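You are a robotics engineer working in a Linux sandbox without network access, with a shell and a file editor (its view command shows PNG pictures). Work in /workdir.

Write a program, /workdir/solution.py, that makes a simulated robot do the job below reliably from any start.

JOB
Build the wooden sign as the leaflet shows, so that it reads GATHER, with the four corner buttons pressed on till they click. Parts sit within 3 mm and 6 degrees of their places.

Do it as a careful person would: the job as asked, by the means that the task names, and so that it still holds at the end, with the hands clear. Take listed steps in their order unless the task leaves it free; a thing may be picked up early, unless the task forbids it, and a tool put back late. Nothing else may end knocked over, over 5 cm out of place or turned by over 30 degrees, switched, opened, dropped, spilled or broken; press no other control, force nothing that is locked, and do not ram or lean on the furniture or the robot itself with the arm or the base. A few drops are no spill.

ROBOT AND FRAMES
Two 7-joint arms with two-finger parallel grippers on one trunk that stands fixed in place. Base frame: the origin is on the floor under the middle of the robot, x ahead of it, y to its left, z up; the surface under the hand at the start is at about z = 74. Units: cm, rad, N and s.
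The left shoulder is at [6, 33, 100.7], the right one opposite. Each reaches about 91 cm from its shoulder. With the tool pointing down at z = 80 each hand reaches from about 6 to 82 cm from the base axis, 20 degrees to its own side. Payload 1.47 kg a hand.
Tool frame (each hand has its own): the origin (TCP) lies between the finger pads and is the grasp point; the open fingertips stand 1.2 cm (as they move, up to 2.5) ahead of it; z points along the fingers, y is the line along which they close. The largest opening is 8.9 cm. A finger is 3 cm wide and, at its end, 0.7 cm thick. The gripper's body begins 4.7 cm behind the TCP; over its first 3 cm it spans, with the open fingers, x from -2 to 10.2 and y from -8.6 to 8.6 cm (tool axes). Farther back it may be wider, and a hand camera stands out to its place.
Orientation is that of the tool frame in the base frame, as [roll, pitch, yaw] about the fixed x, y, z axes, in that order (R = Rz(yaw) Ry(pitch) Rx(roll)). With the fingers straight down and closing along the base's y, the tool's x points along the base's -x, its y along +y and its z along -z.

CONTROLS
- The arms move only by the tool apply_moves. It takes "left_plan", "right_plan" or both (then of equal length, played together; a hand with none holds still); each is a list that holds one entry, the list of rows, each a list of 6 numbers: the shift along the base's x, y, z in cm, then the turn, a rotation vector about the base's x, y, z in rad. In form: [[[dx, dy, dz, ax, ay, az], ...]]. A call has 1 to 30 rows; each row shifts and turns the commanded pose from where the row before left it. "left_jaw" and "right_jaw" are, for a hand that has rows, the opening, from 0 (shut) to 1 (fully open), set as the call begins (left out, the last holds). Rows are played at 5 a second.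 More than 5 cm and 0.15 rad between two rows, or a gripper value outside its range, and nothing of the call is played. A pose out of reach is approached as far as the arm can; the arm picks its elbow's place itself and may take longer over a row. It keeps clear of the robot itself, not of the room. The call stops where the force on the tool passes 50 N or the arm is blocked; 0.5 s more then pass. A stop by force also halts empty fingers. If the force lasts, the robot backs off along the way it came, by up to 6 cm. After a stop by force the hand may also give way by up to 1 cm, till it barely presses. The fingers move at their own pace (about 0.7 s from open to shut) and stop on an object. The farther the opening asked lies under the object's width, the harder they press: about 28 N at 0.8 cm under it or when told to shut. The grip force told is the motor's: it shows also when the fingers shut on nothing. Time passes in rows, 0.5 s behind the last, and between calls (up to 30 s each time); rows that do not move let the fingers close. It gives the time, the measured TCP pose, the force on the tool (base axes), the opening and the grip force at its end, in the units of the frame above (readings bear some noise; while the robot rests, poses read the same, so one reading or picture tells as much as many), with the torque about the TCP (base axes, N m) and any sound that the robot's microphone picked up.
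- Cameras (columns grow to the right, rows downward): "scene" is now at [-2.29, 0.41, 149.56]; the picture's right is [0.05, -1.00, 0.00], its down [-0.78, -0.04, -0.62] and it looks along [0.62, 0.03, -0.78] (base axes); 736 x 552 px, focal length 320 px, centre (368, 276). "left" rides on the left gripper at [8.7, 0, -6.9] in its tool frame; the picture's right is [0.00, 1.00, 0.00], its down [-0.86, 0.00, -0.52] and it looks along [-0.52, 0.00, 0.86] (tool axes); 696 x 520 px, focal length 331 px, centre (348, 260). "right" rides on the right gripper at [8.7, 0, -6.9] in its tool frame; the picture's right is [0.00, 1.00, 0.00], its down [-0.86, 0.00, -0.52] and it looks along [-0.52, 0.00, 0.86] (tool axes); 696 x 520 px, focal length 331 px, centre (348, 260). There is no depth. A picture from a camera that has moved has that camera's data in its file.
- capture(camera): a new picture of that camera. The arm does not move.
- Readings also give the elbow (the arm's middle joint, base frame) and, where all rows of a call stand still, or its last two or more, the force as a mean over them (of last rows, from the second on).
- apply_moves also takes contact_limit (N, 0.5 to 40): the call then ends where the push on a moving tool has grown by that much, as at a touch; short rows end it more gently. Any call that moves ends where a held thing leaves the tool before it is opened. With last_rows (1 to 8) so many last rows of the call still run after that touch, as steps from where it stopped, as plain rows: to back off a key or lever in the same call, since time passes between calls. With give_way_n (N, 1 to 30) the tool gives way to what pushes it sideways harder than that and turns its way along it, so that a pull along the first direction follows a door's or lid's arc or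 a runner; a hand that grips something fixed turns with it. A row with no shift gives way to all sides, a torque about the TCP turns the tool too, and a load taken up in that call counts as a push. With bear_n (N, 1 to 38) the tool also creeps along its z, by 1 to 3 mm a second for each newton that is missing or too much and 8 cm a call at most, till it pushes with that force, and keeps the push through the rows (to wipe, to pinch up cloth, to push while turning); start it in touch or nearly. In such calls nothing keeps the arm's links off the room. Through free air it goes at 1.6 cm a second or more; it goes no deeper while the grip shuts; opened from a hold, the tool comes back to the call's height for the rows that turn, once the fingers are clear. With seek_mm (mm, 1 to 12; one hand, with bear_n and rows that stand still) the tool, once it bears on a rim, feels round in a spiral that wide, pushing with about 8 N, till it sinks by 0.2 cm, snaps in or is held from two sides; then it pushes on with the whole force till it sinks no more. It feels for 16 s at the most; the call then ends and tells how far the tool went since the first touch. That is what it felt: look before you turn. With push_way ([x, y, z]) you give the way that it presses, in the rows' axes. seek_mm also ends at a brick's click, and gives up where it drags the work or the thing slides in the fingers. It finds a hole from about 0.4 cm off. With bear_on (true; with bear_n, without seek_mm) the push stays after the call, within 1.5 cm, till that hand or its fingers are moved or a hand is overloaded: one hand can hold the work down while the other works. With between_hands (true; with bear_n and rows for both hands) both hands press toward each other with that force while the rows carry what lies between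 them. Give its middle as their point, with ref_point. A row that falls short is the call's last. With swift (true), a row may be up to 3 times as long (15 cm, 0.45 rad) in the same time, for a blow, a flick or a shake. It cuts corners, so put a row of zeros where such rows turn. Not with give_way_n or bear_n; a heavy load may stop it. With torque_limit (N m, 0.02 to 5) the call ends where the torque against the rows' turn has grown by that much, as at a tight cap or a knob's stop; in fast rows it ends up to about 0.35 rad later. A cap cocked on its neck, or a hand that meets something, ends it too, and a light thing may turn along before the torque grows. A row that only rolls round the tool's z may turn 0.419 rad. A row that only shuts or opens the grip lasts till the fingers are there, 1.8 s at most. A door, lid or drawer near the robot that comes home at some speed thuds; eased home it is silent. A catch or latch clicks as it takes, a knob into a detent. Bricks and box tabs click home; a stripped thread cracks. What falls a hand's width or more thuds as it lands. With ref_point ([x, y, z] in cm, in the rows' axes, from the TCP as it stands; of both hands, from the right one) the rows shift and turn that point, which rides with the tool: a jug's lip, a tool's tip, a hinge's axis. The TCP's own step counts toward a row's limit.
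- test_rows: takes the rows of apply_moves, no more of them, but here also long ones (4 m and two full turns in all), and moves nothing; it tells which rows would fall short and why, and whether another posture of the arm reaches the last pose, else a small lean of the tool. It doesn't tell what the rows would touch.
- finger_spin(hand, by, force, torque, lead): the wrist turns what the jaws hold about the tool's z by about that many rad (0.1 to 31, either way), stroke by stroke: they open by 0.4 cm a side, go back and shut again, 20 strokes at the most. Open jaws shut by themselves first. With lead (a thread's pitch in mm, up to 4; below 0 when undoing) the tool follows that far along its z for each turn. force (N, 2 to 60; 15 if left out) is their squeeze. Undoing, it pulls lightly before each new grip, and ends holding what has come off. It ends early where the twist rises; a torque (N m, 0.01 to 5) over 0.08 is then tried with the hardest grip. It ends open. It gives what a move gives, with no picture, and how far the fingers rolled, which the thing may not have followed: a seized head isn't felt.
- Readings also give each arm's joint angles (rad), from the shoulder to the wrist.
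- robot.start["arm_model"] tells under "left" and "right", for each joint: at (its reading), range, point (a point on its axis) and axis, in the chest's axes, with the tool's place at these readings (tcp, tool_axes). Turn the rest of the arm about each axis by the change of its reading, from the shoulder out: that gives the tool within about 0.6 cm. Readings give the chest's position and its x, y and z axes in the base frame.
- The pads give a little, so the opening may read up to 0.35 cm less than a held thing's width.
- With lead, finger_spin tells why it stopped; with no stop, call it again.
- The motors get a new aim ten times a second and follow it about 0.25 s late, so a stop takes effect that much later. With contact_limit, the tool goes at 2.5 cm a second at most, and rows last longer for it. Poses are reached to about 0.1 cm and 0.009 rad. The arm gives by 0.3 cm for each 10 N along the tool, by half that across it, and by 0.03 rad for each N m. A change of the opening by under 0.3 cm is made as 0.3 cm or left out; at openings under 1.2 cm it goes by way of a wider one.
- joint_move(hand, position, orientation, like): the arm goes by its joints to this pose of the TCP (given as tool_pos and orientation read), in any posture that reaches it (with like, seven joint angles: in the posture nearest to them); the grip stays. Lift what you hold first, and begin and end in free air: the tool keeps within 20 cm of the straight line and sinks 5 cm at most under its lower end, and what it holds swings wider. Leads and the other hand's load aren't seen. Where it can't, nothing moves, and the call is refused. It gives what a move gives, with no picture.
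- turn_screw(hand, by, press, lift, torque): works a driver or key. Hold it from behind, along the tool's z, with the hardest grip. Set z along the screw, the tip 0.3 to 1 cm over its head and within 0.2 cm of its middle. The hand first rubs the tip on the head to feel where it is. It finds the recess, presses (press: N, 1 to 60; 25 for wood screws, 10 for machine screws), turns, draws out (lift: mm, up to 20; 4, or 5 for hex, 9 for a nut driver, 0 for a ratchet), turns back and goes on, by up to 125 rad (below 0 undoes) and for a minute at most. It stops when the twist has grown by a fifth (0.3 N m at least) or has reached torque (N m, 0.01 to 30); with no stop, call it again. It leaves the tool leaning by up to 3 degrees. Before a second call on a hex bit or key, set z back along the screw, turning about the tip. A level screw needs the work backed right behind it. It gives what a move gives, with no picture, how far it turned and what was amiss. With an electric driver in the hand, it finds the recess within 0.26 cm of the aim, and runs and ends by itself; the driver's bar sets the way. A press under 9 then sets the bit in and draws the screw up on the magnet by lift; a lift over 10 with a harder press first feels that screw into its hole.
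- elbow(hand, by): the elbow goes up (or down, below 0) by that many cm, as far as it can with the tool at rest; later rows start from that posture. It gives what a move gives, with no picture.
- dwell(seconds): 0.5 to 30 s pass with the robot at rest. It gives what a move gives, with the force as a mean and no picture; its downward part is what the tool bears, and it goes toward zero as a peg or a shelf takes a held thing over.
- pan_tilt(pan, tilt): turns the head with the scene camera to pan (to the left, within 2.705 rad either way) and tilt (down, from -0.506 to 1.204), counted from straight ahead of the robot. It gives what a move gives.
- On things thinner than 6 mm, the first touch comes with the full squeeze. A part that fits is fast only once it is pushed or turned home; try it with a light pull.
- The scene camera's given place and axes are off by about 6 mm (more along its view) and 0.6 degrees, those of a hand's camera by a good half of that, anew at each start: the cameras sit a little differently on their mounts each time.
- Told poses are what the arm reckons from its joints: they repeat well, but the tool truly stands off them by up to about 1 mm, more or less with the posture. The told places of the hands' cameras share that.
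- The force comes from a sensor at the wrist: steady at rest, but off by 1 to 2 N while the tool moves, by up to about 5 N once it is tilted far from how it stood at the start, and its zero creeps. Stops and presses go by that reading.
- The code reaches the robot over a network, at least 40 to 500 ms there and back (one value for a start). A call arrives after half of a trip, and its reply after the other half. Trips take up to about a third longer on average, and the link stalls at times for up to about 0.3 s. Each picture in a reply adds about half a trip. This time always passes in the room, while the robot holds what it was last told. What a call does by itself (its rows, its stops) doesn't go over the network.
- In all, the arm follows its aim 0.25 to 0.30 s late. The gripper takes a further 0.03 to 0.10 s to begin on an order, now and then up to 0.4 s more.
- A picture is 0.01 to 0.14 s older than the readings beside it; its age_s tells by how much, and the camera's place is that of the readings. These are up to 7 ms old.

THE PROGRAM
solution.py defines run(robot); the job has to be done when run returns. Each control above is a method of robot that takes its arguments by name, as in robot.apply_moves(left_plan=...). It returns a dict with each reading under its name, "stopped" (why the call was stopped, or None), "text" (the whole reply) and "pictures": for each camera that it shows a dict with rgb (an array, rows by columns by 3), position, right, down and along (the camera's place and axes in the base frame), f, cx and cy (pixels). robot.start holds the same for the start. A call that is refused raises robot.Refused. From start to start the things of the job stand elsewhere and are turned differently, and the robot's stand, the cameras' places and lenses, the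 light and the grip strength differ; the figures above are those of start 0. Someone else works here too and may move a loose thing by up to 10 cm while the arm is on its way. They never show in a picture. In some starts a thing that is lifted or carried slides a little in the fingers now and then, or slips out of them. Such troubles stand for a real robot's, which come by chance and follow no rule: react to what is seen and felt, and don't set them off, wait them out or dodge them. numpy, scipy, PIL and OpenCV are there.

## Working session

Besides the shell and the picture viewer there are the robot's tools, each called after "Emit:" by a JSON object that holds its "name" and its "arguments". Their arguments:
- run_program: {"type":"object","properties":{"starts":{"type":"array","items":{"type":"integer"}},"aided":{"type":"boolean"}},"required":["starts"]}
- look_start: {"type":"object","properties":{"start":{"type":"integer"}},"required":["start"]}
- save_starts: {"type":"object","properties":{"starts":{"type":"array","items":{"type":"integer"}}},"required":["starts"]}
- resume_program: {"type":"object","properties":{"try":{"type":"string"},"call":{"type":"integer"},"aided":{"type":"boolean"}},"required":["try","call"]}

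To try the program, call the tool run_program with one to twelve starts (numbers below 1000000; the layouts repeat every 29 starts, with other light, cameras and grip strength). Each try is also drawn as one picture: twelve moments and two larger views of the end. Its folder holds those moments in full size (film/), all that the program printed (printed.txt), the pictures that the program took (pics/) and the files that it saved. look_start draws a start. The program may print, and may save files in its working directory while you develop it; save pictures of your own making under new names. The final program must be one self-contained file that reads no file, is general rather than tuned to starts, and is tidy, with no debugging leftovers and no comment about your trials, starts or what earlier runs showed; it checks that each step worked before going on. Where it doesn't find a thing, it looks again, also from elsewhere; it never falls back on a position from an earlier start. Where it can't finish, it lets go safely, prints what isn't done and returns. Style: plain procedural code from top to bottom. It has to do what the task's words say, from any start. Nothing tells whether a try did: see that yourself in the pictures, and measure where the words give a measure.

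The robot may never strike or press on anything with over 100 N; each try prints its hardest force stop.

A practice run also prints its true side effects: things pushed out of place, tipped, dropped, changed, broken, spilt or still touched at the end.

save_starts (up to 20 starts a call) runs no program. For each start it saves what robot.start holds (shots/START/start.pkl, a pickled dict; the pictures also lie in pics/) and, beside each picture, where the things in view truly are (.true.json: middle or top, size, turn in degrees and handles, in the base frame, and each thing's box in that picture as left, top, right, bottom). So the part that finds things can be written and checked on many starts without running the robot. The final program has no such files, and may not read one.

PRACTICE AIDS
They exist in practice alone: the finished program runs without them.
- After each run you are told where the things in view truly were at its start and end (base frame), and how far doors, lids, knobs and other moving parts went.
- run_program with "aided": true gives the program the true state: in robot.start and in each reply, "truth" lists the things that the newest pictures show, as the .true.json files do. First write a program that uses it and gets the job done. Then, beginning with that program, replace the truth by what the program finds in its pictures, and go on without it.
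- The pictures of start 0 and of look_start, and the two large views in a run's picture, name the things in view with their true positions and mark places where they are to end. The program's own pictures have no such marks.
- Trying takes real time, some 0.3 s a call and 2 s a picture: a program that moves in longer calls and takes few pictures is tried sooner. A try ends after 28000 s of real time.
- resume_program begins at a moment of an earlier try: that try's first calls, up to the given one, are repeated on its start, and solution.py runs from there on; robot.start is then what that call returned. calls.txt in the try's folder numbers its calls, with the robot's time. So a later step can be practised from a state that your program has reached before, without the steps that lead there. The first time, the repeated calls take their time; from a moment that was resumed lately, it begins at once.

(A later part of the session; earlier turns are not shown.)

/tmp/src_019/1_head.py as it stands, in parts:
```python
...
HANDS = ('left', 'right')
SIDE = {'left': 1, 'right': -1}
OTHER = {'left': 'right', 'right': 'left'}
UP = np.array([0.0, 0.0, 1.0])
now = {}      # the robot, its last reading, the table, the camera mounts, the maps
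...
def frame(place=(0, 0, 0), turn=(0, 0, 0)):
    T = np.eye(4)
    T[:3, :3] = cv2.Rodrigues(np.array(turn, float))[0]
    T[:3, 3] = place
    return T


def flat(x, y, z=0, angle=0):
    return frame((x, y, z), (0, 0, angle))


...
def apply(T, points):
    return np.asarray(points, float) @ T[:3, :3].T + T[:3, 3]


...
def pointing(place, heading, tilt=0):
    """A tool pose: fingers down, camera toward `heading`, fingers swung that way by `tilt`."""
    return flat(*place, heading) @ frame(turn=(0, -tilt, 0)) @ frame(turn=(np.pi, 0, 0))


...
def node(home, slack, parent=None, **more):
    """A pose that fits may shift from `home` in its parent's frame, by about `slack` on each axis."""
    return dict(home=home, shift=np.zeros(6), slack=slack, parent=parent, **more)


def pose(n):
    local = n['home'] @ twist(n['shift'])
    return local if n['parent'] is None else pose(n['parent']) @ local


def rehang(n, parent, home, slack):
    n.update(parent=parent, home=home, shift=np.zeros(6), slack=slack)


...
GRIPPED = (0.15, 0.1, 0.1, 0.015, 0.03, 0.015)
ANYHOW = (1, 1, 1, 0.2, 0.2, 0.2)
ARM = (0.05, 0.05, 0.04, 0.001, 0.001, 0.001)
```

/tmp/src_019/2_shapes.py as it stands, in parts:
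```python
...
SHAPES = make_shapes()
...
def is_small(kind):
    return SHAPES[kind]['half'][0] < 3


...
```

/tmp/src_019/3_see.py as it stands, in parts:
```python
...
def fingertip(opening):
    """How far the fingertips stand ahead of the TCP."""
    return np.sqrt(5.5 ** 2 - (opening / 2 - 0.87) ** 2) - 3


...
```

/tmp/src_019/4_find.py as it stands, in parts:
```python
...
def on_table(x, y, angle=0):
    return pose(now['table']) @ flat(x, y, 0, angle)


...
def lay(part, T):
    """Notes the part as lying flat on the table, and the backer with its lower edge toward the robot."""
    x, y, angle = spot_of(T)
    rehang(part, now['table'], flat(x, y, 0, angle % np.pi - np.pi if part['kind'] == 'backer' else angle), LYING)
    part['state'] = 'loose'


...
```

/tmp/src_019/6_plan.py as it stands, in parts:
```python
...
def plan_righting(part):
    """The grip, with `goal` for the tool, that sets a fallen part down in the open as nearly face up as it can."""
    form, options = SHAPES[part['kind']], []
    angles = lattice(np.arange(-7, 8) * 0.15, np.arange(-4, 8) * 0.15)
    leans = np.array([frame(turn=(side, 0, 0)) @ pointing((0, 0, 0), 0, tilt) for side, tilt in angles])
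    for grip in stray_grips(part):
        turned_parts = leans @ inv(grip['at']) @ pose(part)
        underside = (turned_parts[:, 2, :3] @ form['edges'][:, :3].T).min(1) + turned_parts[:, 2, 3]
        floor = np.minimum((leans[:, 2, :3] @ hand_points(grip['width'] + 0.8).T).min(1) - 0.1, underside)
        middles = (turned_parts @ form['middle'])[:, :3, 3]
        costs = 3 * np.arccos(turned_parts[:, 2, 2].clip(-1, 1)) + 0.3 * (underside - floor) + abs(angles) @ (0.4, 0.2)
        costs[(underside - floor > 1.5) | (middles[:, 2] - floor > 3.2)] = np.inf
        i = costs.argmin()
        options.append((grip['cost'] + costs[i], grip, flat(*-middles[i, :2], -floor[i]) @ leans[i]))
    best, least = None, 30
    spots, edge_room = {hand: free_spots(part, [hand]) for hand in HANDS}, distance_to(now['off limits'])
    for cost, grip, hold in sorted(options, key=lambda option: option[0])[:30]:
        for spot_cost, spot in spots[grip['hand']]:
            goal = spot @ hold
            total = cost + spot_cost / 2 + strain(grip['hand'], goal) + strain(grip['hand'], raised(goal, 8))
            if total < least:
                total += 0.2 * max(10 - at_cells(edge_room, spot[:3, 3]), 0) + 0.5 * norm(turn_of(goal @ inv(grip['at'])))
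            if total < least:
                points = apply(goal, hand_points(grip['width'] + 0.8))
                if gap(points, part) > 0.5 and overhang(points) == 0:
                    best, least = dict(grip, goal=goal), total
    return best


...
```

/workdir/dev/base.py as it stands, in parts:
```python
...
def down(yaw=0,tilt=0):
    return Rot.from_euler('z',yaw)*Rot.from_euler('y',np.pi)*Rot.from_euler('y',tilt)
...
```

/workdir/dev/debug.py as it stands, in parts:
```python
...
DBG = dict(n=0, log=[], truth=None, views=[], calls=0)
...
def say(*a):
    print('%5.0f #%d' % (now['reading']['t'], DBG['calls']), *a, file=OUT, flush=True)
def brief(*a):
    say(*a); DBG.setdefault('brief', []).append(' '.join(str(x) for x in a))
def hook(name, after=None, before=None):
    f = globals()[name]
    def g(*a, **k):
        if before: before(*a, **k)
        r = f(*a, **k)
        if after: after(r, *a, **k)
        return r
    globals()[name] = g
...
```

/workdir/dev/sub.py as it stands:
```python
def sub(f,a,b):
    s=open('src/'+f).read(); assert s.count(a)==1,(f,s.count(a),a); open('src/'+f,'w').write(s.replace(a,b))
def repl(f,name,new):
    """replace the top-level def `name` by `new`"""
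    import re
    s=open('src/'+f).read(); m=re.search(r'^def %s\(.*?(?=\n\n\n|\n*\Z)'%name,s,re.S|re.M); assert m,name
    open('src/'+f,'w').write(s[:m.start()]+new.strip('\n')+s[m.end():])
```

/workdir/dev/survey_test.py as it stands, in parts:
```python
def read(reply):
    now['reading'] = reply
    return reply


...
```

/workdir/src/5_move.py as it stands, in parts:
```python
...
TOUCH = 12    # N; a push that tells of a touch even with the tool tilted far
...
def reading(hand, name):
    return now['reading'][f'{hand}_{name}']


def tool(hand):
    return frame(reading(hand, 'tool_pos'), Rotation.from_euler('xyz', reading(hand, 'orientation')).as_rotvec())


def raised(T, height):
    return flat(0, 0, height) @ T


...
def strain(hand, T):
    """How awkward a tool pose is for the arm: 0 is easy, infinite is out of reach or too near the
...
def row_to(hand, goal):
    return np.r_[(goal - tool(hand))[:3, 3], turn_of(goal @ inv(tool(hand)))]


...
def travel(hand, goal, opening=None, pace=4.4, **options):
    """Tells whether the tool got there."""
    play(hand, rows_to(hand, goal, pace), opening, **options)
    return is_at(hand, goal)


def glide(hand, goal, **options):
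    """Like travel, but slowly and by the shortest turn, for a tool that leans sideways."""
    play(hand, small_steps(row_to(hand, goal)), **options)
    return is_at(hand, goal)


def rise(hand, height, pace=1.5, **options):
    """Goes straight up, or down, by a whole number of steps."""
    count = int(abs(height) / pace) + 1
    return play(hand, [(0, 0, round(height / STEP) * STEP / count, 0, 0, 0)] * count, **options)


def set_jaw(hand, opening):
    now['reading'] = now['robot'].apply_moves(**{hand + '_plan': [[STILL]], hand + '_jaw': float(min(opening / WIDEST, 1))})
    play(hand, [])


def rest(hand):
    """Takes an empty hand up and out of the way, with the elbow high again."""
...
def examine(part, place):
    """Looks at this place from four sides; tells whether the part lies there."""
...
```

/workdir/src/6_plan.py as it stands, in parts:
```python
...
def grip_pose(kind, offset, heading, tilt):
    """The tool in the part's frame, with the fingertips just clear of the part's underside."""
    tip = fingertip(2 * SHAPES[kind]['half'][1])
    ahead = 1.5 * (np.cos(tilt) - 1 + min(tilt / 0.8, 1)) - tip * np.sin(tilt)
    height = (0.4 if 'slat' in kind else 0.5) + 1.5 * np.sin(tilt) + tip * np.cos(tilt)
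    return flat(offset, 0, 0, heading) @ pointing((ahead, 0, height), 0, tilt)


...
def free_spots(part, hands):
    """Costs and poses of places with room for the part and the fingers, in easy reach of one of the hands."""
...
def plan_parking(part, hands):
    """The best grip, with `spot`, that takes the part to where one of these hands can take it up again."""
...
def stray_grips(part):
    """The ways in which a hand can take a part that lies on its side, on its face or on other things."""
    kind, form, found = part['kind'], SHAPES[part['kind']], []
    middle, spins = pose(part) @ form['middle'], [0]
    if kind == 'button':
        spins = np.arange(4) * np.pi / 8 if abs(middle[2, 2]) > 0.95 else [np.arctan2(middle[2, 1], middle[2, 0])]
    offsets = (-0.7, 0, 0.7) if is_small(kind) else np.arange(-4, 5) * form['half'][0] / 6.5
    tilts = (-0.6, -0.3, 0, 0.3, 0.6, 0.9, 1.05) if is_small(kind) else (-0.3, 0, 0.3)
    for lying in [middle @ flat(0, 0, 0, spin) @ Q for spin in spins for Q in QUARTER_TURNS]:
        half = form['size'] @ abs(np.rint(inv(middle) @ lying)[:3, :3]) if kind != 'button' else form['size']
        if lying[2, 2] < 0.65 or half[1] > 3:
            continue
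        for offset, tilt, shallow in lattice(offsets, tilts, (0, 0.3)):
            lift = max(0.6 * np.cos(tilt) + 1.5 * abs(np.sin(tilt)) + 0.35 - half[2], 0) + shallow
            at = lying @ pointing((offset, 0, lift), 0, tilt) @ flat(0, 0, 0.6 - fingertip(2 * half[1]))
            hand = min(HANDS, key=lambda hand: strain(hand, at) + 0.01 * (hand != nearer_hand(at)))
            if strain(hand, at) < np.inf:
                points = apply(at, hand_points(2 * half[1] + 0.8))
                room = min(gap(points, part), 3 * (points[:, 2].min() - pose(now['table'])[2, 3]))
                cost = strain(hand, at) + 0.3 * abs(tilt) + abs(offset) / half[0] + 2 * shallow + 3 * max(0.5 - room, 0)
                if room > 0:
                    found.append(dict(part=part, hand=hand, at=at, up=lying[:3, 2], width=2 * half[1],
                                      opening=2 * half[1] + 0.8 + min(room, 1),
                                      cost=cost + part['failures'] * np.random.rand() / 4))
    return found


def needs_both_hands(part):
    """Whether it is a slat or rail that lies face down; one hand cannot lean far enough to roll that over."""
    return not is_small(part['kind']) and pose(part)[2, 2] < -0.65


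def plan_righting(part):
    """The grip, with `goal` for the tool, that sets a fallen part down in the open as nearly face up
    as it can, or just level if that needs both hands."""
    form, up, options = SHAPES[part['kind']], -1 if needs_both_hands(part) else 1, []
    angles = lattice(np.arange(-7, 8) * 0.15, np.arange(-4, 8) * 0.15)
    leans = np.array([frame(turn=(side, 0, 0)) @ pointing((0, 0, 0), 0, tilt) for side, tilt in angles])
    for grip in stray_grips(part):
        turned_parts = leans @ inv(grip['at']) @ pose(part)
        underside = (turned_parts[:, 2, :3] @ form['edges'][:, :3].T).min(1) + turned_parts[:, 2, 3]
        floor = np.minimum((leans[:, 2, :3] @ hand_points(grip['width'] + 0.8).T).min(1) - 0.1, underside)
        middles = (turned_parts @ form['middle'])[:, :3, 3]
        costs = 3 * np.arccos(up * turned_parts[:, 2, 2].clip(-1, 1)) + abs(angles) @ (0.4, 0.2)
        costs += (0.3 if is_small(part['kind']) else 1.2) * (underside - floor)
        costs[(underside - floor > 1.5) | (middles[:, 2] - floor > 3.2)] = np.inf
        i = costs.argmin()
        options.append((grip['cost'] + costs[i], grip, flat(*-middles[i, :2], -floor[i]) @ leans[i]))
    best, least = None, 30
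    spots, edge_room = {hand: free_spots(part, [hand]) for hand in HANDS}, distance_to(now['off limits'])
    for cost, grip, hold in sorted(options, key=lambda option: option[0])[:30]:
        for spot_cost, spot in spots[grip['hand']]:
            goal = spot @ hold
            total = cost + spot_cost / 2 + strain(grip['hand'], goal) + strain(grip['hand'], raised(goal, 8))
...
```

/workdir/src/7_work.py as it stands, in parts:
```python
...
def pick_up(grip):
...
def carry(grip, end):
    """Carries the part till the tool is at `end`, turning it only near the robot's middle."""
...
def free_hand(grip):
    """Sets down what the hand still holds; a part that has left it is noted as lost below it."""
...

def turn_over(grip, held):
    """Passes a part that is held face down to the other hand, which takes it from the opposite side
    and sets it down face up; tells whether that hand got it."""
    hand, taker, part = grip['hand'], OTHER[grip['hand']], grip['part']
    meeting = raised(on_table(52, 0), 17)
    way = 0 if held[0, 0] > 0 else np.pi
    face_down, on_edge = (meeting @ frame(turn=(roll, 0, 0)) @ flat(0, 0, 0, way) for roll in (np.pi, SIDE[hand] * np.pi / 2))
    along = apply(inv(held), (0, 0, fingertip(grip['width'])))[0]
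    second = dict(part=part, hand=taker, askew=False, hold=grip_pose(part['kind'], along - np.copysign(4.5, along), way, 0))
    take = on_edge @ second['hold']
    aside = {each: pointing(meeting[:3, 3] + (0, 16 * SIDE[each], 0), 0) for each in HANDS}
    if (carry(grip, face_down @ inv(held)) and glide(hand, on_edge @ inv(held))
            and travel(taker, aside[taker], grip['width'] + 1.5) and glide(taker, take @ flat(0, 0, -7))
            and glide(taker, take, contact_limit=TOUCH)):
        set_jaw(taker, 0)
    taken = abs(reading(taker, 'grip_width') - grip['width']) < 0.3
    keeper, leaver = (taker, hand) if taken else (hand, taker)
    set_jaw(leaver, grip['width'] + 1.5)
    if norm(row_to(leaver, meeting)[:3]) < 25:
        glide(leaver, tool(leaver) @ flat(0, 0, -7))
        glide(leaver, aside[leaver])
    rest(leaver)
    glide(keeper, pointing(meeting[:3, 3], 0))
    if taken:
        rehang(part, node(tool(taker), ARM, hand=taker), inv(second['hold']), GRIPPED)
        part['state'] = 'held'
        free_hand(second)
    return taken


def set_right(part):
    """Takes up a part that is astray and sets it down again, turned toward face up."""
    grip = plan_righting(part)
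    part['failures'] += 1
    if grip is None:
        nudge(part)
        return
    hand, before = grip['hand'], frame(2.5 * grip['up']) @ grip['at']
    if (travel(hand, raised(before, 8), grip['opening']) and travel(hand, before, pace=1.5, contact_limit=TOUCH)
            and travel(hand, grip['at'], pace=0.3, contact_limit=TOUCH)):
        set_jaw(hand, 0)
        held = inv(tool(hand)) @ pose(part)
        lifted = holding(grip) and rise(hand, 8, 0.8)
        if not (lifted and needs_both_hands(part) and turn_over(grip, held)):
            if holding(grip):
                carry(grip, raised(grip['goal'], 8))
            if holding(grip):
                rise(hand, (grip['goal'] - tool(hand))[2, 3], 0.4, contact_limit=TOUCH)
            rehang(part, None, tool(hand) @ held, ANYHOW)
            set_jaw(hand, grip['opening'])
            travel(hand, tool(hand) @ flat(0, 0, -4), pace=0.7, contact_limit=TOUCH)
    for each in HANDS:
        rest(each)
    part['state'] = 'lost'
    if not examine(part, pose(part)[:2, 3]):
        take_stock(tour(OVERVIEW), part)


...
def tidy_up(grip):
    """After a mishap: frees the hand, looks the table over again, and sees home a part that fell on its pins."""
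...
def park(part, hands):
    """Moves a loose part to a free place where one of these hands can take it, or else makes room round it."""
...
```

```bash
cd /workdir; cat dev/debug.py; cat dev/sub.py; cat dev/inject_off.py; ls runs
```

```text
# ================= development only
import pickle, time, traceback, copy
np.set_printoptions(precision=3, suppress=True, linewidth=200)
DBG = dict(n=0, log=[], truth=None, views=[], calls=0)
NAMES={'sign backer':'backer','white slat':'white slat','teal slat':'teal slat','long frame rail':'long rail','short frame rail':'short rail','gold corner button':'button','red letter':'G','orange letter':'A','yellow letter':'T','green letter':'H','blue letter':'E','purple letter':'R'}
OUT = open('dbg.txt', 'w')
def say(*a):
    print('%5.0f #%d' % (now['reading']['t'], DBG['calls']), *a, file=OUT, flush=True)
def brief(*a):
    say(*a); DBG.setdefault('brief', []).append(' '.join(str(x) for x in a))
def hook(name, after=None, before=None):
    f = globals()[name]
    def g(*a, **k):
        if before: before(*a, **k)
        r = f(*a, **k)
        if after: after(r, *a, **k)
        return r
    globals()[name] = g
def a_view(v, hand, picture, opening):
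    v['id'] = DBG['n']; DBG['n'] += 1; v['rgb'] = picture['rgb']
    cv2.imwrite('v%03d.png' % v['id'], picture['rgb'][..., ::-1])
    DBG['log'].append(dict(h=hand, pic={k: x for k, x in picture.items() if k != 'rgb'}, r={k: x for k, x in now['reading'].items() if k not in ('pictures', 'text', 'arm_model')}))
    DBG['views'] = DBG['views'][-1:] + [v]
hook('make_view', a_view)
def light(n, memo):
    if n is None: return None
    if id(n) not in memo:
        memo[id(n)] = {k: copy.deepcopy(x) for k, x in n.items() if k not in ('parent', 'slopes', 'grain', 'tint', 'rgb')}
        memo[id(n)]['parent'] = light(n['parent'], memo)
    return memo[id(n)]
def state():
    memo = {}
    return dict(parts=[light(p, memo) for p in parts], table=light(now['table'], memo), mounts={h: light(m, memo) for h, m in now['mounts'].items()}, tint=now.get('table tint'))
def a_look(v, hand): DBG['log'][-1]['state'] = state()
hook('look', a_look)
def a_play(r, hand, rows, opening=None, **o):
    R = now['reading']
    if R['stopped'] and 'left the tool' in R['stopped']: brief('  SLIP', [p['kind'] for p in parts if p['state'] == 'held'], R[hand + '_tool_pos'])
    if R['stopped'] and 'blocked' in R['stopped']: brief('  BLOCKED', hand, R['stopped'][30:90])
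    if not r or 'contact_limit' in o:
        say('  play', hand, len(rows), np.sum(rows, 0) if len(rows) else '', o, 'z', R[hand + '_tool_pos'][2], 'F', R[hand + '_wrist_force'], 'T', R[hand + '_torque'], 'w', R[hand + '_grip_width'], (R['stopped'] or '')[:75])
hook('play', a_play)
def a_travel(r, hand, goal, *a, **k):
    if not r: brief('  TRAVEL SHORT', hand, goal[:3, 3], (tool(hand) - goal)[:3, 3], turn_of(tool(hand) @ inv(goal)), reading(hand, 'joint angles'), now['reading']['stopped'])
hook('travel', a_travel)
hook('home_in', lambda r, views, part, any_: say('  home_in', part['kind'], 'v', [v['id'] for v in views], '%.2f' % r, spot_of(pose(part))) if len(views) == 1 or r < .55 else None)
hook('search', lambda r, views, part: say('  search', part['kind'], r, spot_of(pose(part))) if now.get('off limits') is not None or not r else None)
def b_pick(g):
    say('PICK', g['part']['kind'], g['hand'], spot_of(pose(g['part'])), 'hold', g['hold'][:3, 3], 'tilt %.2f' % np.arccos(-g['hold'][2, 2].clip(-1, 1)), 'askew', g['askew'], 'cost %.1f %.1f' % (g['cost'], g['crowding']), 'open %.1f' % g['opening'], 'spot' in g and spot_of(g['spot']), g.get('drop'))
hook('pick_up', lambda r, g: (say if r else brief)('  picked' if r else 'PICK FAILED', g['part']['kind'], reading(g['hand'], 'grip_width'), reading(g['hand'], 'joint angles')), b_pick)
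hook('put_down', lambda r, g, s: (say if r else brief)('  put_down', g['part']['kind'], r))
hook('tidy_up', None, lambda g: brief('TIDY', g['part']['kind'], g['part']['state']))
hook('choose_site', lambda r, s: say('SITE', r, spot_of(pose(parts[0])), [p['kind'] for p in in_the_way(r)] if r is not None else ''))
hook('draw_backer', lambda r, s: say('DRAWN', spot_of(pose(parts[0]))))
hook('survey', lambda r: say('SURVEY', pose(now['table'])[2], [m['shift'] for m in now['mounts'].values()], [p['kind'] for p in parts if p['state'] == 'lost']))
def a_study(r, g):
    p = g['part']; views = DBG['views'][-2:] if is_long(p['kind']) else DBG['views'][-1:]
    e = inv(seat_of(g)) @ pose(p)
    say('  study', r, 'v', [v['id'] for v in views], 'err', e[:3, 3], np.degrees(turn_of(e)).round(2), 'inhand', p['shift'][:3], np.degrees(p['shift'][3:]).round(2), 'agree %.2f %.2f' % (agreement(views, p), agreement(views, parts[0])), 'sign', spot_of(pose(parts[0])) * (1, 1, 57.296))
hook('study', a_study)
hook('sink', lambda r, g, e: None if r else brief('  SINK FAILED', g['part']['kind']))
hook('sits_well', lambda r, g: None if r else brief('  NOT SEATED', g['part']['kind']))
hook('press', None, lambda g, a, f: brief('  PRESS', g['part']['kind'], a, f))
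hook('put_on', lambda r, g, s: (say if r else brief)('  put_on', g['part']['kind'], r))
_run = run
def run(robot):
    for name in ('apply_moves', 'capture', 'joint_move', 'dwell'):
        def counted(*a, _f=getattr(robot, name), **k):
            DBG['calls'] += 1
            r = _f(*a, **k)
            if 'truth' in r and r.get('pictures'): DBG['truth'] = r['truth']
            for line in r.get('text', '').splitlines():
                if any(w in line.lower() for w in ('sound', 'click', 'thud', 'heard')): say('  SOUND', line, [k for k in r if 'sound' in k])
            return r
        setattr(robot, name, counted)
    t0 = time.process_time()
    try:
        _run(robot)
    except Exception:
        print(traceback.format_exc()[-900:])
    pickle.dump(DBG['log'], open('log.pkl', 'wb')); pickle.dump((DBG.get('exams'), now.get('off limits'), now.get('top')), open('exams.pkl', 'wb'))
    print('\n'.join(x[:110] for x in DBG.get('brief', [])[:10]))
    print('placed', sum(p['state'] == 'placed' for p in parts), 'pics', DBG['n'], 'cpu %.0f' % (time.process_time() - t0))

def a_anyhow(r, views, part, place):
    T = pose(part); m = T @ SHAPES[part['kind']]['middle']
    DBG.setdefault('exams', []).append(dict(ids=[v['id'] for v in views], part=[i for i, p in enumerate(parts) if p is part][0], place=place, T=T, truth=DBG.get('truth'), ok=r))
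    say('  EXAMINED', part['kind'], part['state'], 'v', [v['id'] for v in views], 'mid', m[:3, 3], 'up', T[:3, 2], 'agree %.2f' % agreement(views, part), [(t['centre'], t['tilt']) for t in DBG.get('truth') or [] if NAMES.get(t['name']) == part['kind'] and norm(np.array(t['centre'][:2]) - place) < 15])
hook('fit_anyhow', a_anyhow)
def a_right(g, part):
    if g is None: return brief('  NO RIGHTING PLAN', part['kind'])
    P = g['goal'] @ inv(g['at']) @ pose(part)
    say('RIGHTING', part['kind'], g['hand'], 'at', g['at'][:3, 3], 'z', g['at'][:3, 2], 'goal', g['goal'][:3, 3], 'z', g['goal'][:3, 2], 'tip %.0f -> %.0f' % (np.degrees(np.arccos(pose(part)[2, 2].clip(-1, 1))), np.degrees(np.arccos(P[2, 2].clip(-1, 1)))), 'cost %.1f' % g['cost'])
hook('plan_righting', a_right)
hook('plan_nudge', lambda r, p: brief('NUDGE', p['kind'], spot_of(pose(p)), r and (r[0], r[1][:3, 3], r[1][:3, 2], r[2])))
hook('set_jaw', lambda r, h, o: say('  jaw', h, o, reading(h, 'grip_width')) if o == 0 else None)
_agreement = agreement
def b_insp():
    global agreement
    def logged(views, part, lengthwise=True):
        r = _agreement(views, part, lengthwise); DBG.setdefault('insp', []).append('%s %.2f' % (part['kind'][:2], r)); return r
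    agreement = logged
hook('inspect_sign', lambda r: say('INSPECT v', DBG['n'] - 4, DBG.get('insp')), b_insp)
import os
if os.path.exists('/workdir/dev/inject.py'): exec(open('/workdir/dev/inject.py').read())
def sub(f,a,b):
    s=open('src/'+f).read(); assert s.count(a)==1,(f,s.count(a),a); open('src/'+f,'w').write(s.replace(a,b))
def repl(f,name,new):
    """replace the top-level def `name` by `new`"""
    import re
    s=open('src/'+f).read(); m=re.search(r'^def %s\(.*?(?=\n\n\n|\n*\Z)'%name,s,re.S|re.M); assert m,name
    open('src/'+f,'w').write(s[:m.start()]+new.strip('\n')+s[m.end():])
# drops parts on purpose, to exercise the recovery
INJ = dict(rng=np.random.RandomState(), done=set(), n=0)
_carry_over = carry_over
def carry_over(grip, goal):
    part, rng, hand = grip['part'], INJ['rng'], grip['hand']
    chance = {'white slat': .3, 'teal slat': .3, 'long rail': .35, 'short rail': .35, 'button': .3}.get(part['kind'], .3)
    if 'place' not in grip or id(part) in INJ['done'] or INJ['n'] >= 5 or rng.rand() > chance:
        INJ['done'].add(id(part)) if 'place' in grip else None
        return _carry_over(grip, goal)
    INJ['done'].add(id(part)); INJ['n'] += 1
    small = SHAPES[part['kind']]['half'][0] < 3
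    if rng.rand() < .5:
        mode = 'sign'
        _carry_over(grip, flat(*rng.uniform(-3, 3, 2)) @ goal @ flat(0, 0, 0, rng.uniform(-.5, .5)))
    else:
        mode = 'tumble'
        spots = [s for _, s in free_spots(part, [hand]) if strain(hand, s @ grip['hold']) < .1 and 50 < s[0, 3] < 62]
        if spots: _carry_over(grip, spots[0])
        if 'slat' not in part['kind']:
            travel(hand, raised(tool(hand), 1) @ frame(turn=(0, -rng.uniform(.7, 1.2), 0) if small else (rng.choice([-1, 1]) * rng.uniform(.6, 1.1), 0, 0)))
    brief('INJECT', part['kind'], mode)
    set_jaw(hand, WIDEST); set_jaw(hand, 0)
    return False
002_start1
004_start0
005_start2
006_start2
007_start2
008_start2
009_start2
010_start22
010_start4
011_start30
011_start32
011_start38
011_start43
011_start44
011_start46
011_start47
011_start55
012_start2
012_start47
013_start1
013_start13
013_start2
013_start3
013_start47
013_start7
014_start3
015_start13
016_start0
016_start10
016_start11
016_start12
016_start14
016_start24
016_start27
016_start4
016_start5
016_start6
016_start8
016_start9
017_start1
017_start2
017_start3
017_start4
017_start5
017_start6
018_start0
018_start12
018_start27
018_start61
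018_start65
018_start73
018_start77
018_start8
019_start45
019_start49
019_start50
019_start52
019_start54
019_start57
019_start65
019_start75
020_start2
020_start4
```

```bash
cd /workdir; cp -r src /tmp/src_020; cat > /tmp/e.py <<'EOF'
exec(open('dev/sub.py').read())
sub('6_plan.py', """                    found.append(dict(part=part, hand=hand, at=at, up=lying[:3, 2], width=2 * half[1],
                                      opening=2 * half[1] + 0.8 + min(room, 1),
                                      cost=cost + part['failures'] * np.random.rand() / 4))
""", """                    found.append(dict(part=part, hand=hand, at=at, lying=lying, face=(inv(lying) @ middle)[:3, 2],
                                      tilt=tilt, width=2 * half[1], opening=2 * half[1] + 0.8 + min(room, 1),
                                      cost=cost + part['failures'] * np.random.rand() / 4))
""")
repl('6_plan.py', 'needs_both_hands', '''
def needs_both_hands(grip):
    """Whether the grip takes a slat or rail that lies on its side or face; one hand cannot roll that over."""
    return not is_small(grip['part']['kind']) and grip['face'][2] < 0.5
''')
sub('6_plan.py', """    form, up, options = SHAPES[part['kind']], -1 if needs_both_hands(part) else 1, []
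""", """    form, options = SHAPES[part['kind']], []
""")
sub('6_plan.py', """        costs = 3 * np.arccos(up * turned_parts[:, 2, 2].clip(-1, 1)) + abs(angles) @ (0.4, 0.2)
        costs += (0.3 if is_small(part['kind']) else 1.2) * (underside - floor)
""", """        upward, costs = UP, abs(angles) @ (0.4, 0.2) + (0.3 if is_small(part['kind']) else 1.2) * (underside - floor)
        if needs_both_hands(grip):
            upward = (inv(pose(part)) @ grip['lying'])[:3, 2]
            costs += 5 + 4 * abs(grip['tilt']) + SIDE[grip['hand']] * grip['face'][1]
        costs += 3 * np.arccos((turned_parts[:, 2, :3] @ upward).clip(-1, 1))
""")
repl('7_work.py', 'turn_over', '''
def turn_over(grip):
    """Leans the hand over by a quarter turn and passes its part to the other one, which takes it from above
    or, if it lay face down, from the opposite side, and sets it down. Tells whether that hand got it."""
    hand, taker, part = grip['hand'], OTHER[grip['hand']], grip['part']
    form, hold = SHAPES[part['kind']], inv(grip['lying']) @ grip['at']
    meeting, quarter = raised(on_table(52, 0), 17), frame(turn=(SIDE[hand] * np.pi / 2, 0, 0))
    along = apply(hold, (0, 0, fingertip(grip['width'])))[0]
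    second = dict(part=part, hand=taker, askew=False, width=2 * form['half'][1],
                  hold=grip_pose(part['kind'], along - np.copysign(5.5, along), 0, 0))
    take = (meeting @ quarter if grip['face'][2] < -0.5 else meeting) @ inv(form['middle']) @ second['hold']
    aside = {each: pointing(meeting[:3, 3] + (0, 16 * SIDE[each], 9), 0) for each in HANDS}
    if (carry(grip, meeting @ hold) and glide(hand, meeting @ inv(quarter) @ hold)
            and travel(taker, aside[taker], second['width'] + 1.5) and glide(taker, take @ flat(0, 0, -7))
            and glide(taker, take, contact_limit=TOUCH)):
        set_jaw(taker, 0)
    taken = abs(reading(taker, 'grip_width') - second['width']) < 0.3
    keeper, leaver = (taker, hand) if taken else (hand, taker)
    set_jaw(leaver, second['width'] + 1.5)
    if norm(row_to(leaver, meeting)[:3]) < 25:
        glide(leaver, tool(leaver) @ flat(0, 0, -8))
        glide(leaver, aside[leaver])
    rest(leaver)
    glide(keeper, pointing(meeting[:3, 3], 0))
    if taken:
        rehang(part, node(tool(taker), ARM, hand=taker), inv(second['hold']), GRIPPED)
        part['state'] = 'held'
        free_hand(second)
    return taken
''')
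sub('7_work.py', "frame(2.5 * grip['up']) @ grip['at']", "frame(2.5 * grip['lying'][:3, 2]) @ grip['at']")
sub('7_work.py', "needs_both_hands(part) and turn_over(grip, held)", "needs_both_hands(grip) and turn_over(grip)")
EOF
python /tmp/e.py
cat > dev/inject.py <<'EOF'
# exercises the righting of rails and slats
hook('glide', lambda r, h, g, **k: say('  glide', h, r, row_to(h, g), reading(h, 'joint angles'), reading(h, 'wrist_force'), reading(h, 'elbow'), now['reading']['stopped']))
hook('turn_over', lambda r, g: brief('TURN OVER', g['part']['kind'], g['hand'], g['face'].round(1), g['tilt'], r))
def settle(part):
    for _ in range(4):
        brief('STATE', part['kind'], part['state'], pose(part)[:3, 2])
        if part['state'] != 'astray': return
        set_right(part)
def fake(part, roll):
    m = SHAPES[part['kind']]['middle']
    rehang(part, None, pose(part) @ m @ frame(turn=(roll, 0, 0)) @ inv(m), ANYHOW); part['state'] = 'astray'
    set_right(part)
def to_side(part):
    grip = plan_parking(part, HANDS)
    if grip['hold'][2, 2] > -0.99 or grip['askew']:
        park(part, HANDS); grip = plan_parking(part, HANDS)
    if grip['hold'][2, 2] > -0.99 or grip['askew']: return
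    if not pick_up(grip): return tidy_up(grip)
    hand, taker = grip['hand'], OTHER[grip['hand']]
    M = pointing((52, 0, 91), 0)
    carry(grip, M)
    glide(hand, frame((52, 0, 91), (-SIDE[hand] * np.pi / 2, 0, 0)) @ pointing((0, 0, 0), 0))
    mid = (tool(hand) @ part['home'] @ SHAPES[part['kind']]['middle'])[:3, 3]
    mid[0] = 52 + (5.5 if mid[0] >= 52 else -5.5)
    take = pointing(mid + (0, 0, 2.2), 0)
    travel(taker, raised(take, 10), 3.2); ok = glide(taker, take, contact_limit=TOUCH); set_jaw(taker, 0)
    set_jaw(hand, 3.5); glide(hand, tool(hand) @ flat(0, 0, -8)); glide(hand, pointing((52, 20 * SIDE[hand], 91), 0)); rest(hand)
    g = dict(grip, hand=taker)
    spots = [s for _, s in free_spots(part, [taker]) if strain(taker, s @ pointing((0, 0, 3), 0)) < .1 and s[0, 3] > 50]
    spot = spots[np.random.RandomState().randint(min(len(spots), 30))]
    carry(g, spot @ pointing((0, 0, 10), 0)); rise(taker, -7, .4, contact_limit=5); set_jaw(taker, 3); rest(taker)
    lay(part, spot); part['state'] = 'lost'; examine(part, spot[:2, 3])
def fill(slot):
    now['keep clear'] = 0 * now['off limits']
    pick = lambda kind: min((p for p in parts if p['kind'] == kind), key=lambda p: pose(p)[0, 3] * (1 if 'short' in kind else -1))
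    for kind in ['short rail', 'long rail', 'short rail']:
        part = pick(kind)
        if part['state'] == 'loose': to_side(part); settle(part)
    for kind in [['long rail', 'short rail'][np.random.RandomState().randint(2)]]:
        part = pick(kind); fake(part, np.pi); settle(part)
    print('\n'.join(x[:110] for x in DBG.get('brief', [])[10:]))
    return False
EOF
sh dev/mk.sh
```

```text
1835 solution.py
```

Emit:
{"name": "run_program", "arguments": {"starts": [2,4,5]}}

```text
start 2: the program ran to its end; ended at 1114 s after 423 calls; force stops 0; side effects: none; picture: runs/021_start2/film.png
truly, at the start (base frame, cm): sign backer middle [67.6, -4.2, 76.2], turned -91.0 degrees; teal slat middle [63.8, 20.2, 74.5], turned 3.0 degrees; long frame rail middle [47.5, -1.9, 74.8], turned -89.0 degrees; short frame rail middle [69.7, -24.3, 74.8], turned -95.0 degrees; teal slat middle [57.0, 40.9, 74.5], turned -7.0 degrees; long frame rail middle [53.7, -2.5, 74.8], turned -86.0 degrees; short frame rail middle [83.6, -39.1, 74.8], turned 64.0 degrees; red letter middle [52.8, -55.1, 74.8], turned 34.0 degrees; orange letter middle [44.2, -24.7, 74.8], turned 153.0 degrees; yellow letter middle [60.1, -37.4, 74.8], turned -88.0 degrees; green letter middle [69.6, -35.0, 74.8], turned -176.0 degrees; blue letter middle [54.7, -25.4, 74.8], turned 2.0 degrees; purple letter middle [52.0, -31.9, 74.8], turned -78.0 degrees; white slat middle [60.2, 27.9, 74.8], turned 0.0 degrees; gold corner button middle [54.8, -41.3, 74.8], turned 83.0 degrees; gold corner button middle [49.1, -42.9, 74.8], turned -120.0 degrees
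truly, at the end (base frame, cm): sign backer middle [67.6, -4.2, 76.2], turned -91.0 degrees; teal slat middle [63.8, 20.2, 74.5], turned 3.0 degrees; long frame rail middle [47.5, -1.9, 74.8], turned -89.0 degrees; short frame rail middle [67.0, -26.1, 74.8], turned -90.0 degrees; teal slat middle [57.0, 40.9, 74.5], turned -7.0 degrees; long frame rail middle [55.0, -2.9, 74.8], turned 90.0 degrees; short frame rail middle [83.6, -39.1, 74.8], turned 64.0 degrees; red letter middle [52.8, -55.1, 74.8], turned 34.0 degrees; orange letter middle [44.2, -24.7, 74.8], turned 153.0 degrees; yellow letter middle [60.1, -37.4, 74.8], turned -88.0 degrees; green letter middle [69.6, -35.0, 74.8], turned -176.0 degrees; blue letter middle [54.7, -25.4, 74.8], turned 2.0 degrees; purple letter middle [52.0, -31.9, 74.8], turned -78.0 degrees; white slat middle [60.2, 27.9, 74.8], turned 0.0 degrees; gold corner button middle [54.8, -41.3, 74.8], turned 83.0 degrees; gold corner button middle [49.1, -42.9, 74.8], turned -120.0 degrees
STATE short rail astray [ 0.001 -0.001 -1.   ]
TURN OVER short rail left [-0.  0. -1.] 0.0 True
STATE short rail loose [0.    0.001 1.   ]
Not done: white slat, teal slat, teal slat, long rail, long rail, short rail, short rail, button, button, button, button, G, A, T, H, E, R
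STATE short rail astray [-0.138 -0.99   0.003]
TURN OVER short rail left [-0. -1. -0.] 0.0 True
STATE short rail loose [0.    0.001 1.   ]
STATE long rail astray [-1.     0.001  0.009]
TURN OVER long rail right [ 0.  1. -0.] 0.0 True
STATE long rail loose [0.    0.001 1.   ]
STATE short rail astray [ 0.012 -1.     0.003]
TURN OVER short rail left [-0. -1. -0.] 0.0 True
STATE short rail loose [0.    0.001 1.   ]
TURN OVER short rail right [-0. -0. -1.] 0.0 True
placed 0 pics 59 cpu 149

start 4: the program ran to its end; ended at 158 s after 74 calls; force stops 0; side effects: none; picture: runs/021_start4/film.png
truly, at the start (base frame, cm): sign backer middle [65.0, 17.4, 76.2], turned -100.0 degrees; teal slat middle [59.2, 39.4, 74.5], turned 3.0 degrees; long frame rail middle [45.8, 16.7, 74.8], turned 81.0 degrees; short frame rail middle [66.5, -5.3, 74.8], turned -89.0 degrees; teal slat middle [60.4, 65.4, 74.5], turned 164.0 degrees; long frame rail middle [51.7, 16.0, 74.8], turned -90.0 degrees; short frame rail middle [71.1, -11.1, 74.8], turned -91.0 degrees; red letter middle [83.5, -30.0, 74.8], turned -18.0 degrees; orange letter middle [44.0, -21.9, 74.8], turned -97.0 degrees; yellow letter middle [53.0, -25.8, 74.8], turned -178.0 degrees; green letter middle [58.5, -13.0, 74.8], turned 55.0 degrees; blue letter middle [67.8, -15.9, 74.8], turned 89.0 degrees; purple letter middle [51.1, -4.6, 74.8], turned 9.0 degrees; white slat middle [66.3, 48.9, 74.8], turned 8.0 degrees; gold corner button middle [86.1, -20.6, 74.8], turned -72.0 degrees; gold corner button middle [73.5, -20.4, 74.8], turned 0.0 degrees
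truly, at the end (base frame, cm): sign backer middle [71.6, 15.6, 76.2], turned -101.0 degrees; teal slat middle [59.2, 39.4, 74.5], turned 3.0 degrees; long frame rail middle [45.8, 16.7, 74.8], turned 81.0 degrees; short frame rail middle [66.5, -5.3, 74.8], turned -89.0 degrees; teal slat middle [60.4, 65.4, 74.5], turned 164.0 degrees; long frame rail middle [51.7, 16.0, 74.8], turned -90.0 degrees; short frame rail middle [71.1, -11.1, 74.8], turned -91.0 degrees; red letter middle [83.5, -30.0, 74.8], turned -18.0 degrees; orange letter middle [44.0, -21.9, 74.8], turned -97.0 degrees; yellow letter middle [53.0, -25.8, 74.8], turned -178.0 degrees; green letter middle [58.5, -13.0, 74.8], turned 55.0 degrees; blue letter middle [67.8, -15.9, 74.8], turned 89.0 degrees; purple letter middle [51.1, -4.6, 74.8], turned 9.0 degrees; white slat middle [66.3, 48.9, 74.8], turned 8.0 degrees; gold corner button middle [86.1, -20.6, 74.8], turned -72.0 degrees; gold corner button middle [73.5, -20.4, 74.8], turned 0.0 degrees
Found no backer, or no place for it that both hands reach.
Not done: white slat, teal slat, teal slat, long rail, long rail, short rail, short rail, button, button, button, button, G, A, T, H, E, R

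placed 0 pics 28 cpu 34

start 5: the program ran to its end; ended at 1116 s after 419 calls; force stops 0; side effects: none; picture: runs/021_start5/film.png
truly, at the start (base frame, cm): sign backer middle [66.2, -1.4, 76.2], turned -92.0 degrees; teal slat middle [60.2, 24.5, 74.5], turned 0.0 degrees; long frame rail middle [43.8, 4.4, 74.8], turned -92.0 degrees; short frame rail middle [65.5, -21.3, 74.8], turned -89.0 degrees; teal slat middle [70.5, 48.2, 74.5], turned 169.0 degrees; long frame rail middle [52.9, 4.1, 74.8], turned 80.0 degrees; short frame rail middle [55.1, -49.1, 74.8], turned -4.0 degrees; red letter middle [54.5, -28.0, 74.8], turned 35.0 degrees; orange letter middle [67.7, -31.1, 74.8], turned -124.0 degrees; yellow letter middle [65.1, -45.9, 74.8], turned -82.0 degrees; green letter middle [47.6, -42.9, 74.8], turned -40.0 degrees; blue letter middle [78.4, -19.3, 74.8], turned -6.0 degrees; purple letter middle [88.4, -31.3, 74.8], turned -108.0 degrees; white slat middle [60.9, 32.0, 74.8], turned 0.0 degrees; gold corner button middle [82.4, -31.4, 74.8], turned 141.0 degrees; gold corner button middle [45.8, -26.5, 74.8], turned 146.0 degrees
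truly, at the end (base frame, cm): sign backer middle [66.2, -1.4, 76.2], turned -92.0 degrees; teal slat middle [60.2, 24.5, 74.5], turned 0.0 degrees; long frame rail middle [43.8, 4.4, 74.8], turned -92.0 degrees; short frame rail middle [65.5, -21.3, 74.8], turned -89.0 degrees; teal slat middle [70.5, 48.2, 74.5], turned 169.0 degrees; long frame rail middle [50.0, -0.1, 74.8], turned 83.0 degrees; short frame rail middle [54.0, -10.0, 74.8], turned 172.0 degrees; red letter middle [54.5, -28.0, 74.8], turned 35.0 degrees; orange letter middle [67.7, -31.1, 74.8], turned -124.0 degrees; yellow letter middle [65.1, -45.9, 74.8], turned -82.0 degrees; green letter middle [47.6, -42.9, 74.8], turned -40.0 degrees; blue letter middle [78.4, -19.3, 74.8], turned -6.0 degrees; purple letter middle [88.4, -31.3, 74.8], turned -108.0 degrees; white slat middle [60.9, 32.0, 74.8], turned 0.0 degrees; gold corner button middle [82.4, -31.4, 74.8], turned 141.0 degrees; gold corner button middle [45.8, -26.5, 74.8], turned 146.0 degrees
TURN OVER short rail left [-0.  0. -1.] 0.0 True
STATE short rail astray [-0.004 -0.    -1.   ]
TURN OVER short rail right [ 0.  0. -1.] 0.0 True
STATE short rail loose [0. 0. 1.]
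Not done: white slat, teal slat, teal slat, long rail, long rail, short rail, short rail, button, button, button, button, G, A, T, H, E, R
STATE short rail astray [-0.259 -0.966  0.007]
TURN OVER short rail left [-0. -1. -0.] 0.0 True
STATE short rail loose [0. 0. 1.]
STATE long rail astray [ 0.992  0.128 -0.006]
TURN OVER long rail right [ 0.  1. -0.] 0.0 True
STATE long rail loose [0. 0. 1.]
STATE short rail astray [-1.     0.007  0.01 ]
TURN OVER short rail right [ 0.  1. -0.] 0.0 True
STATE short rail loose [0. 0. 1.]
  put_down short rail False
placed 0 pics 59 cpu 155
```

```bash
cd /workdir; cat runs/021_start4/dbg.txt | cut -c1-220; cat runs/021_start4/calls.txt | head -80 | cut -c1-150; cat dev/show.py | head -60
```

```text
   80 #42   home_in backer v [6, 2, 5] 0.43 [71.577 15.627 -1.756]
   80 #42   home_in backer v [6, 2, 5] 0.44 [71.577 15.588 -1.756]
   80 #42   home_in backer v [6, 5, 4] 0.29 [64.984 17.337 -1.738]
   80 #42   home_in backer v [6, 5, 2] 0.08 [68.487 15.824 -1.503]
   80 #42   home_in backer v [6, 2, 5] 0.14 [71.384 14.806 -1.752]
   80 #42   home_in backer v [6, 5, 2] 0.06 [65.137 18.254 -1.742]
   80 #42   home_in backer v [6, 5, 2] 0.02 [69.175 18.58  -1.41 ]
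   80 #42   search backer False [71.578 15.588 -1.756]
   80 #42   search G True [ 83.473 -30.052  -0.316]
   80 #42   search A True [ 44.015 -21.927  -1.698]
   80 #42   search T True [ 52.95  -25.877  -3.101]
   80 #42   search H True [ 58.449 -12.993   0.959]
   80 #42   search E True [ 67.764 -15.941   1.549]
   80 #42   search R True [51.111 -4.668  0.161]
   80 #42   search button True [ 86.109 -20.654   0.199]
   80 #42   search button True [ 50.7   -17.492   0.631]
   80 #42   search button True [ 73.5   -20.433   0.601]
   80 #42   search button True [ 55.372 -20.406   0.544]
  151 #70   home_in backer v [6, 2, 5] 0.44 [71.577 15.588 -1.756]
  151 #70   home_in backer v [6, 2, 19] 0.11 [71.456 14.341 -1.759]
  151 #70   home_in backer v [6, 2, 5] 0.02 [71.941 17.512 -1.758]
  151 #70   home_in backer v [6, 19, 2] 0.08 [70.987 11.925 -1.76 ]
  151 #70   home_in backer v [6, 5, 4] 0.29 [64.98  17.337 -1.738]
  151 #70   home_in backer v [6, 5, 2] 0.08 [69.746 15.271 -1.42 ]
  151 #70   search backer False [71.578 15.588 -1.756]
  151 #70 SURVEY [-0.    -0.     1.    73.975] [array([-0.005,  0.023,  0.437, -0.005,  0.007,  0.005]), array([-0.188,  0.165, -0.223,  0.001, -0.004, -0.   ])] ['backer']
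1 6.2 s apply_moves
2 7.4 s joint_move
3 13.6 s apply_moves
4 15.0 s joint_move
5 16.6 s apply_moves
6 16.7 s capture
7 19.1 s apply_moves
8 19.1 s capture
9 21.7 s apply_moves
10 21.7 s capture
11 24.1 s apply_moves
12 24.1 s capture
13 27.8 s apply_moves
14 27.9 s capture
15 30.2 s apply_moves
16 30.3 s capture
17 36.1 s apply_moves
18 36.1 s capture
19 38.3 s apply_moves
20 38.3 s capture
21 39.7 s apply_moves
22 44.1 s apply_moves
23 48.1 s joint_move
24 49.7 s apply_moves
25 49.8 s capture
26 52.1 s apply_moves
27 52.2 s capture
28 54.8 s apply_moves
29 54.8 s capture
30 57.2 s apply_moves
31 57.2 s capture
32 61.0 s apply_moves
33 61.0 s capture
34 63.4 s apply_moves
35 63.4 s capture
36 69.2 s apply_moves
37 69.3 s capture
38 71.4 s apply_moves
39 71.5 s capture
40 72.8 s apply_moves
41 77.2 s apply_moves
42 79.5 s joint_move
43 109.8 s apply_moves
44 109.9 s capture
45 112.3 s apply_moves
46 112.3 s capture
47 114.5 s apply_moves
48 114.5 s capture
49 116.9 s apply_moves
50 117.0 s capture
51 119.5 s apply_moves
52 119.7 s capture
53 121.8 s apply_moves
54 121.9 s capture
55 125.4 s apply_moves
56 129.7 s joint_move
57 131.5 s apply_moves
58 131.6 s capture
59 133.9 s apply_moves
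60 134.0 s capture
61 136.1 s apply_moves
62 136.2 s capture
63 138.5 s apply_moves
64 138.6 s capture
65 141.1 s apply_moves
66 141.2 s capture
67 143.3 s apply_moves
68 143.4 s capture
69 146.9 s apply_moves
70 151.2 s joint_move
71 155.0 s apply_moves
72 155.9 s joint_move
73 157.1 s apply_moves
74 157.9 s joint_move
import sys
sys.path.insert(0,'dev')
exec(open('dev/off.py').read())
_L={}
def getlog(run):
    if run not in _L: _L[run]=pickle.load(open(f'runs/{run}/log.pkl','rb'))
    return _L[run]
def restore(run,i,after=0):
    """view i with the state as it was at view i+after"""
    import copy
    L=getlog(run); l=L[i]; st=copy.deepcopy(L[min(i+after,len(L)-1)]['state'])
    pic=dict(l['pic'],rgb=cv2.imread(f'runs/{run}/v{i:03d}.png')[...,::-1])
    now['mounts']=st['mounts'];now['table']=st['table'];now['table tint']=st['tint'];now['reading']=l['r']
    parts[:]=st['parts']
    v=make_view(l['h'],pic,l['r'][l['h']+'_grip_width']);v['rgb']=pic['rgb'];v['id']=i
    for p in parts:
        if p['state']=='held' and p['parent']['hand']==l['h']: p['parent']=v
    return v
def crop(v,ps,centre,size,s):
    im=draw(v,ps,s); u=project(v,np.array([centre]))[0]*s
    x0=int(np.clip(u[0]-size/2,0,im.shape[1]-size));y0=int(np.clip(u[1]-size/2,0,im.shape[0]-size))
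    return im[y0:y0+size,x0:x0+size]
def sheet(ims,cols):
    ims=list(ims)+[np.zeros_like(ims[0])]*(-len(ims)%cols)
    return np.vstack([np.hstack(ims[i:i+cols]) for i in range(0,len(ims),cols)])
if __name__=='__main__' and len(sys.argv)>2:
    ims=[]
    for a in sys.argv[2:]:
        v=restore(sys.argv[1],int(a.rstrip('r')))
        im=draw(v,[] if a.endswith('r') else [p for p in parts if p['state']!='lost'],1)
        cv2.putText(im,a,(5,20),0,.7,(0,0,255),2);ims.append(im)
    cv2.imwrite('/tmp/o.png',sheet(ims,min(len(ims),2 if len(ims)<5 else 3)))
```

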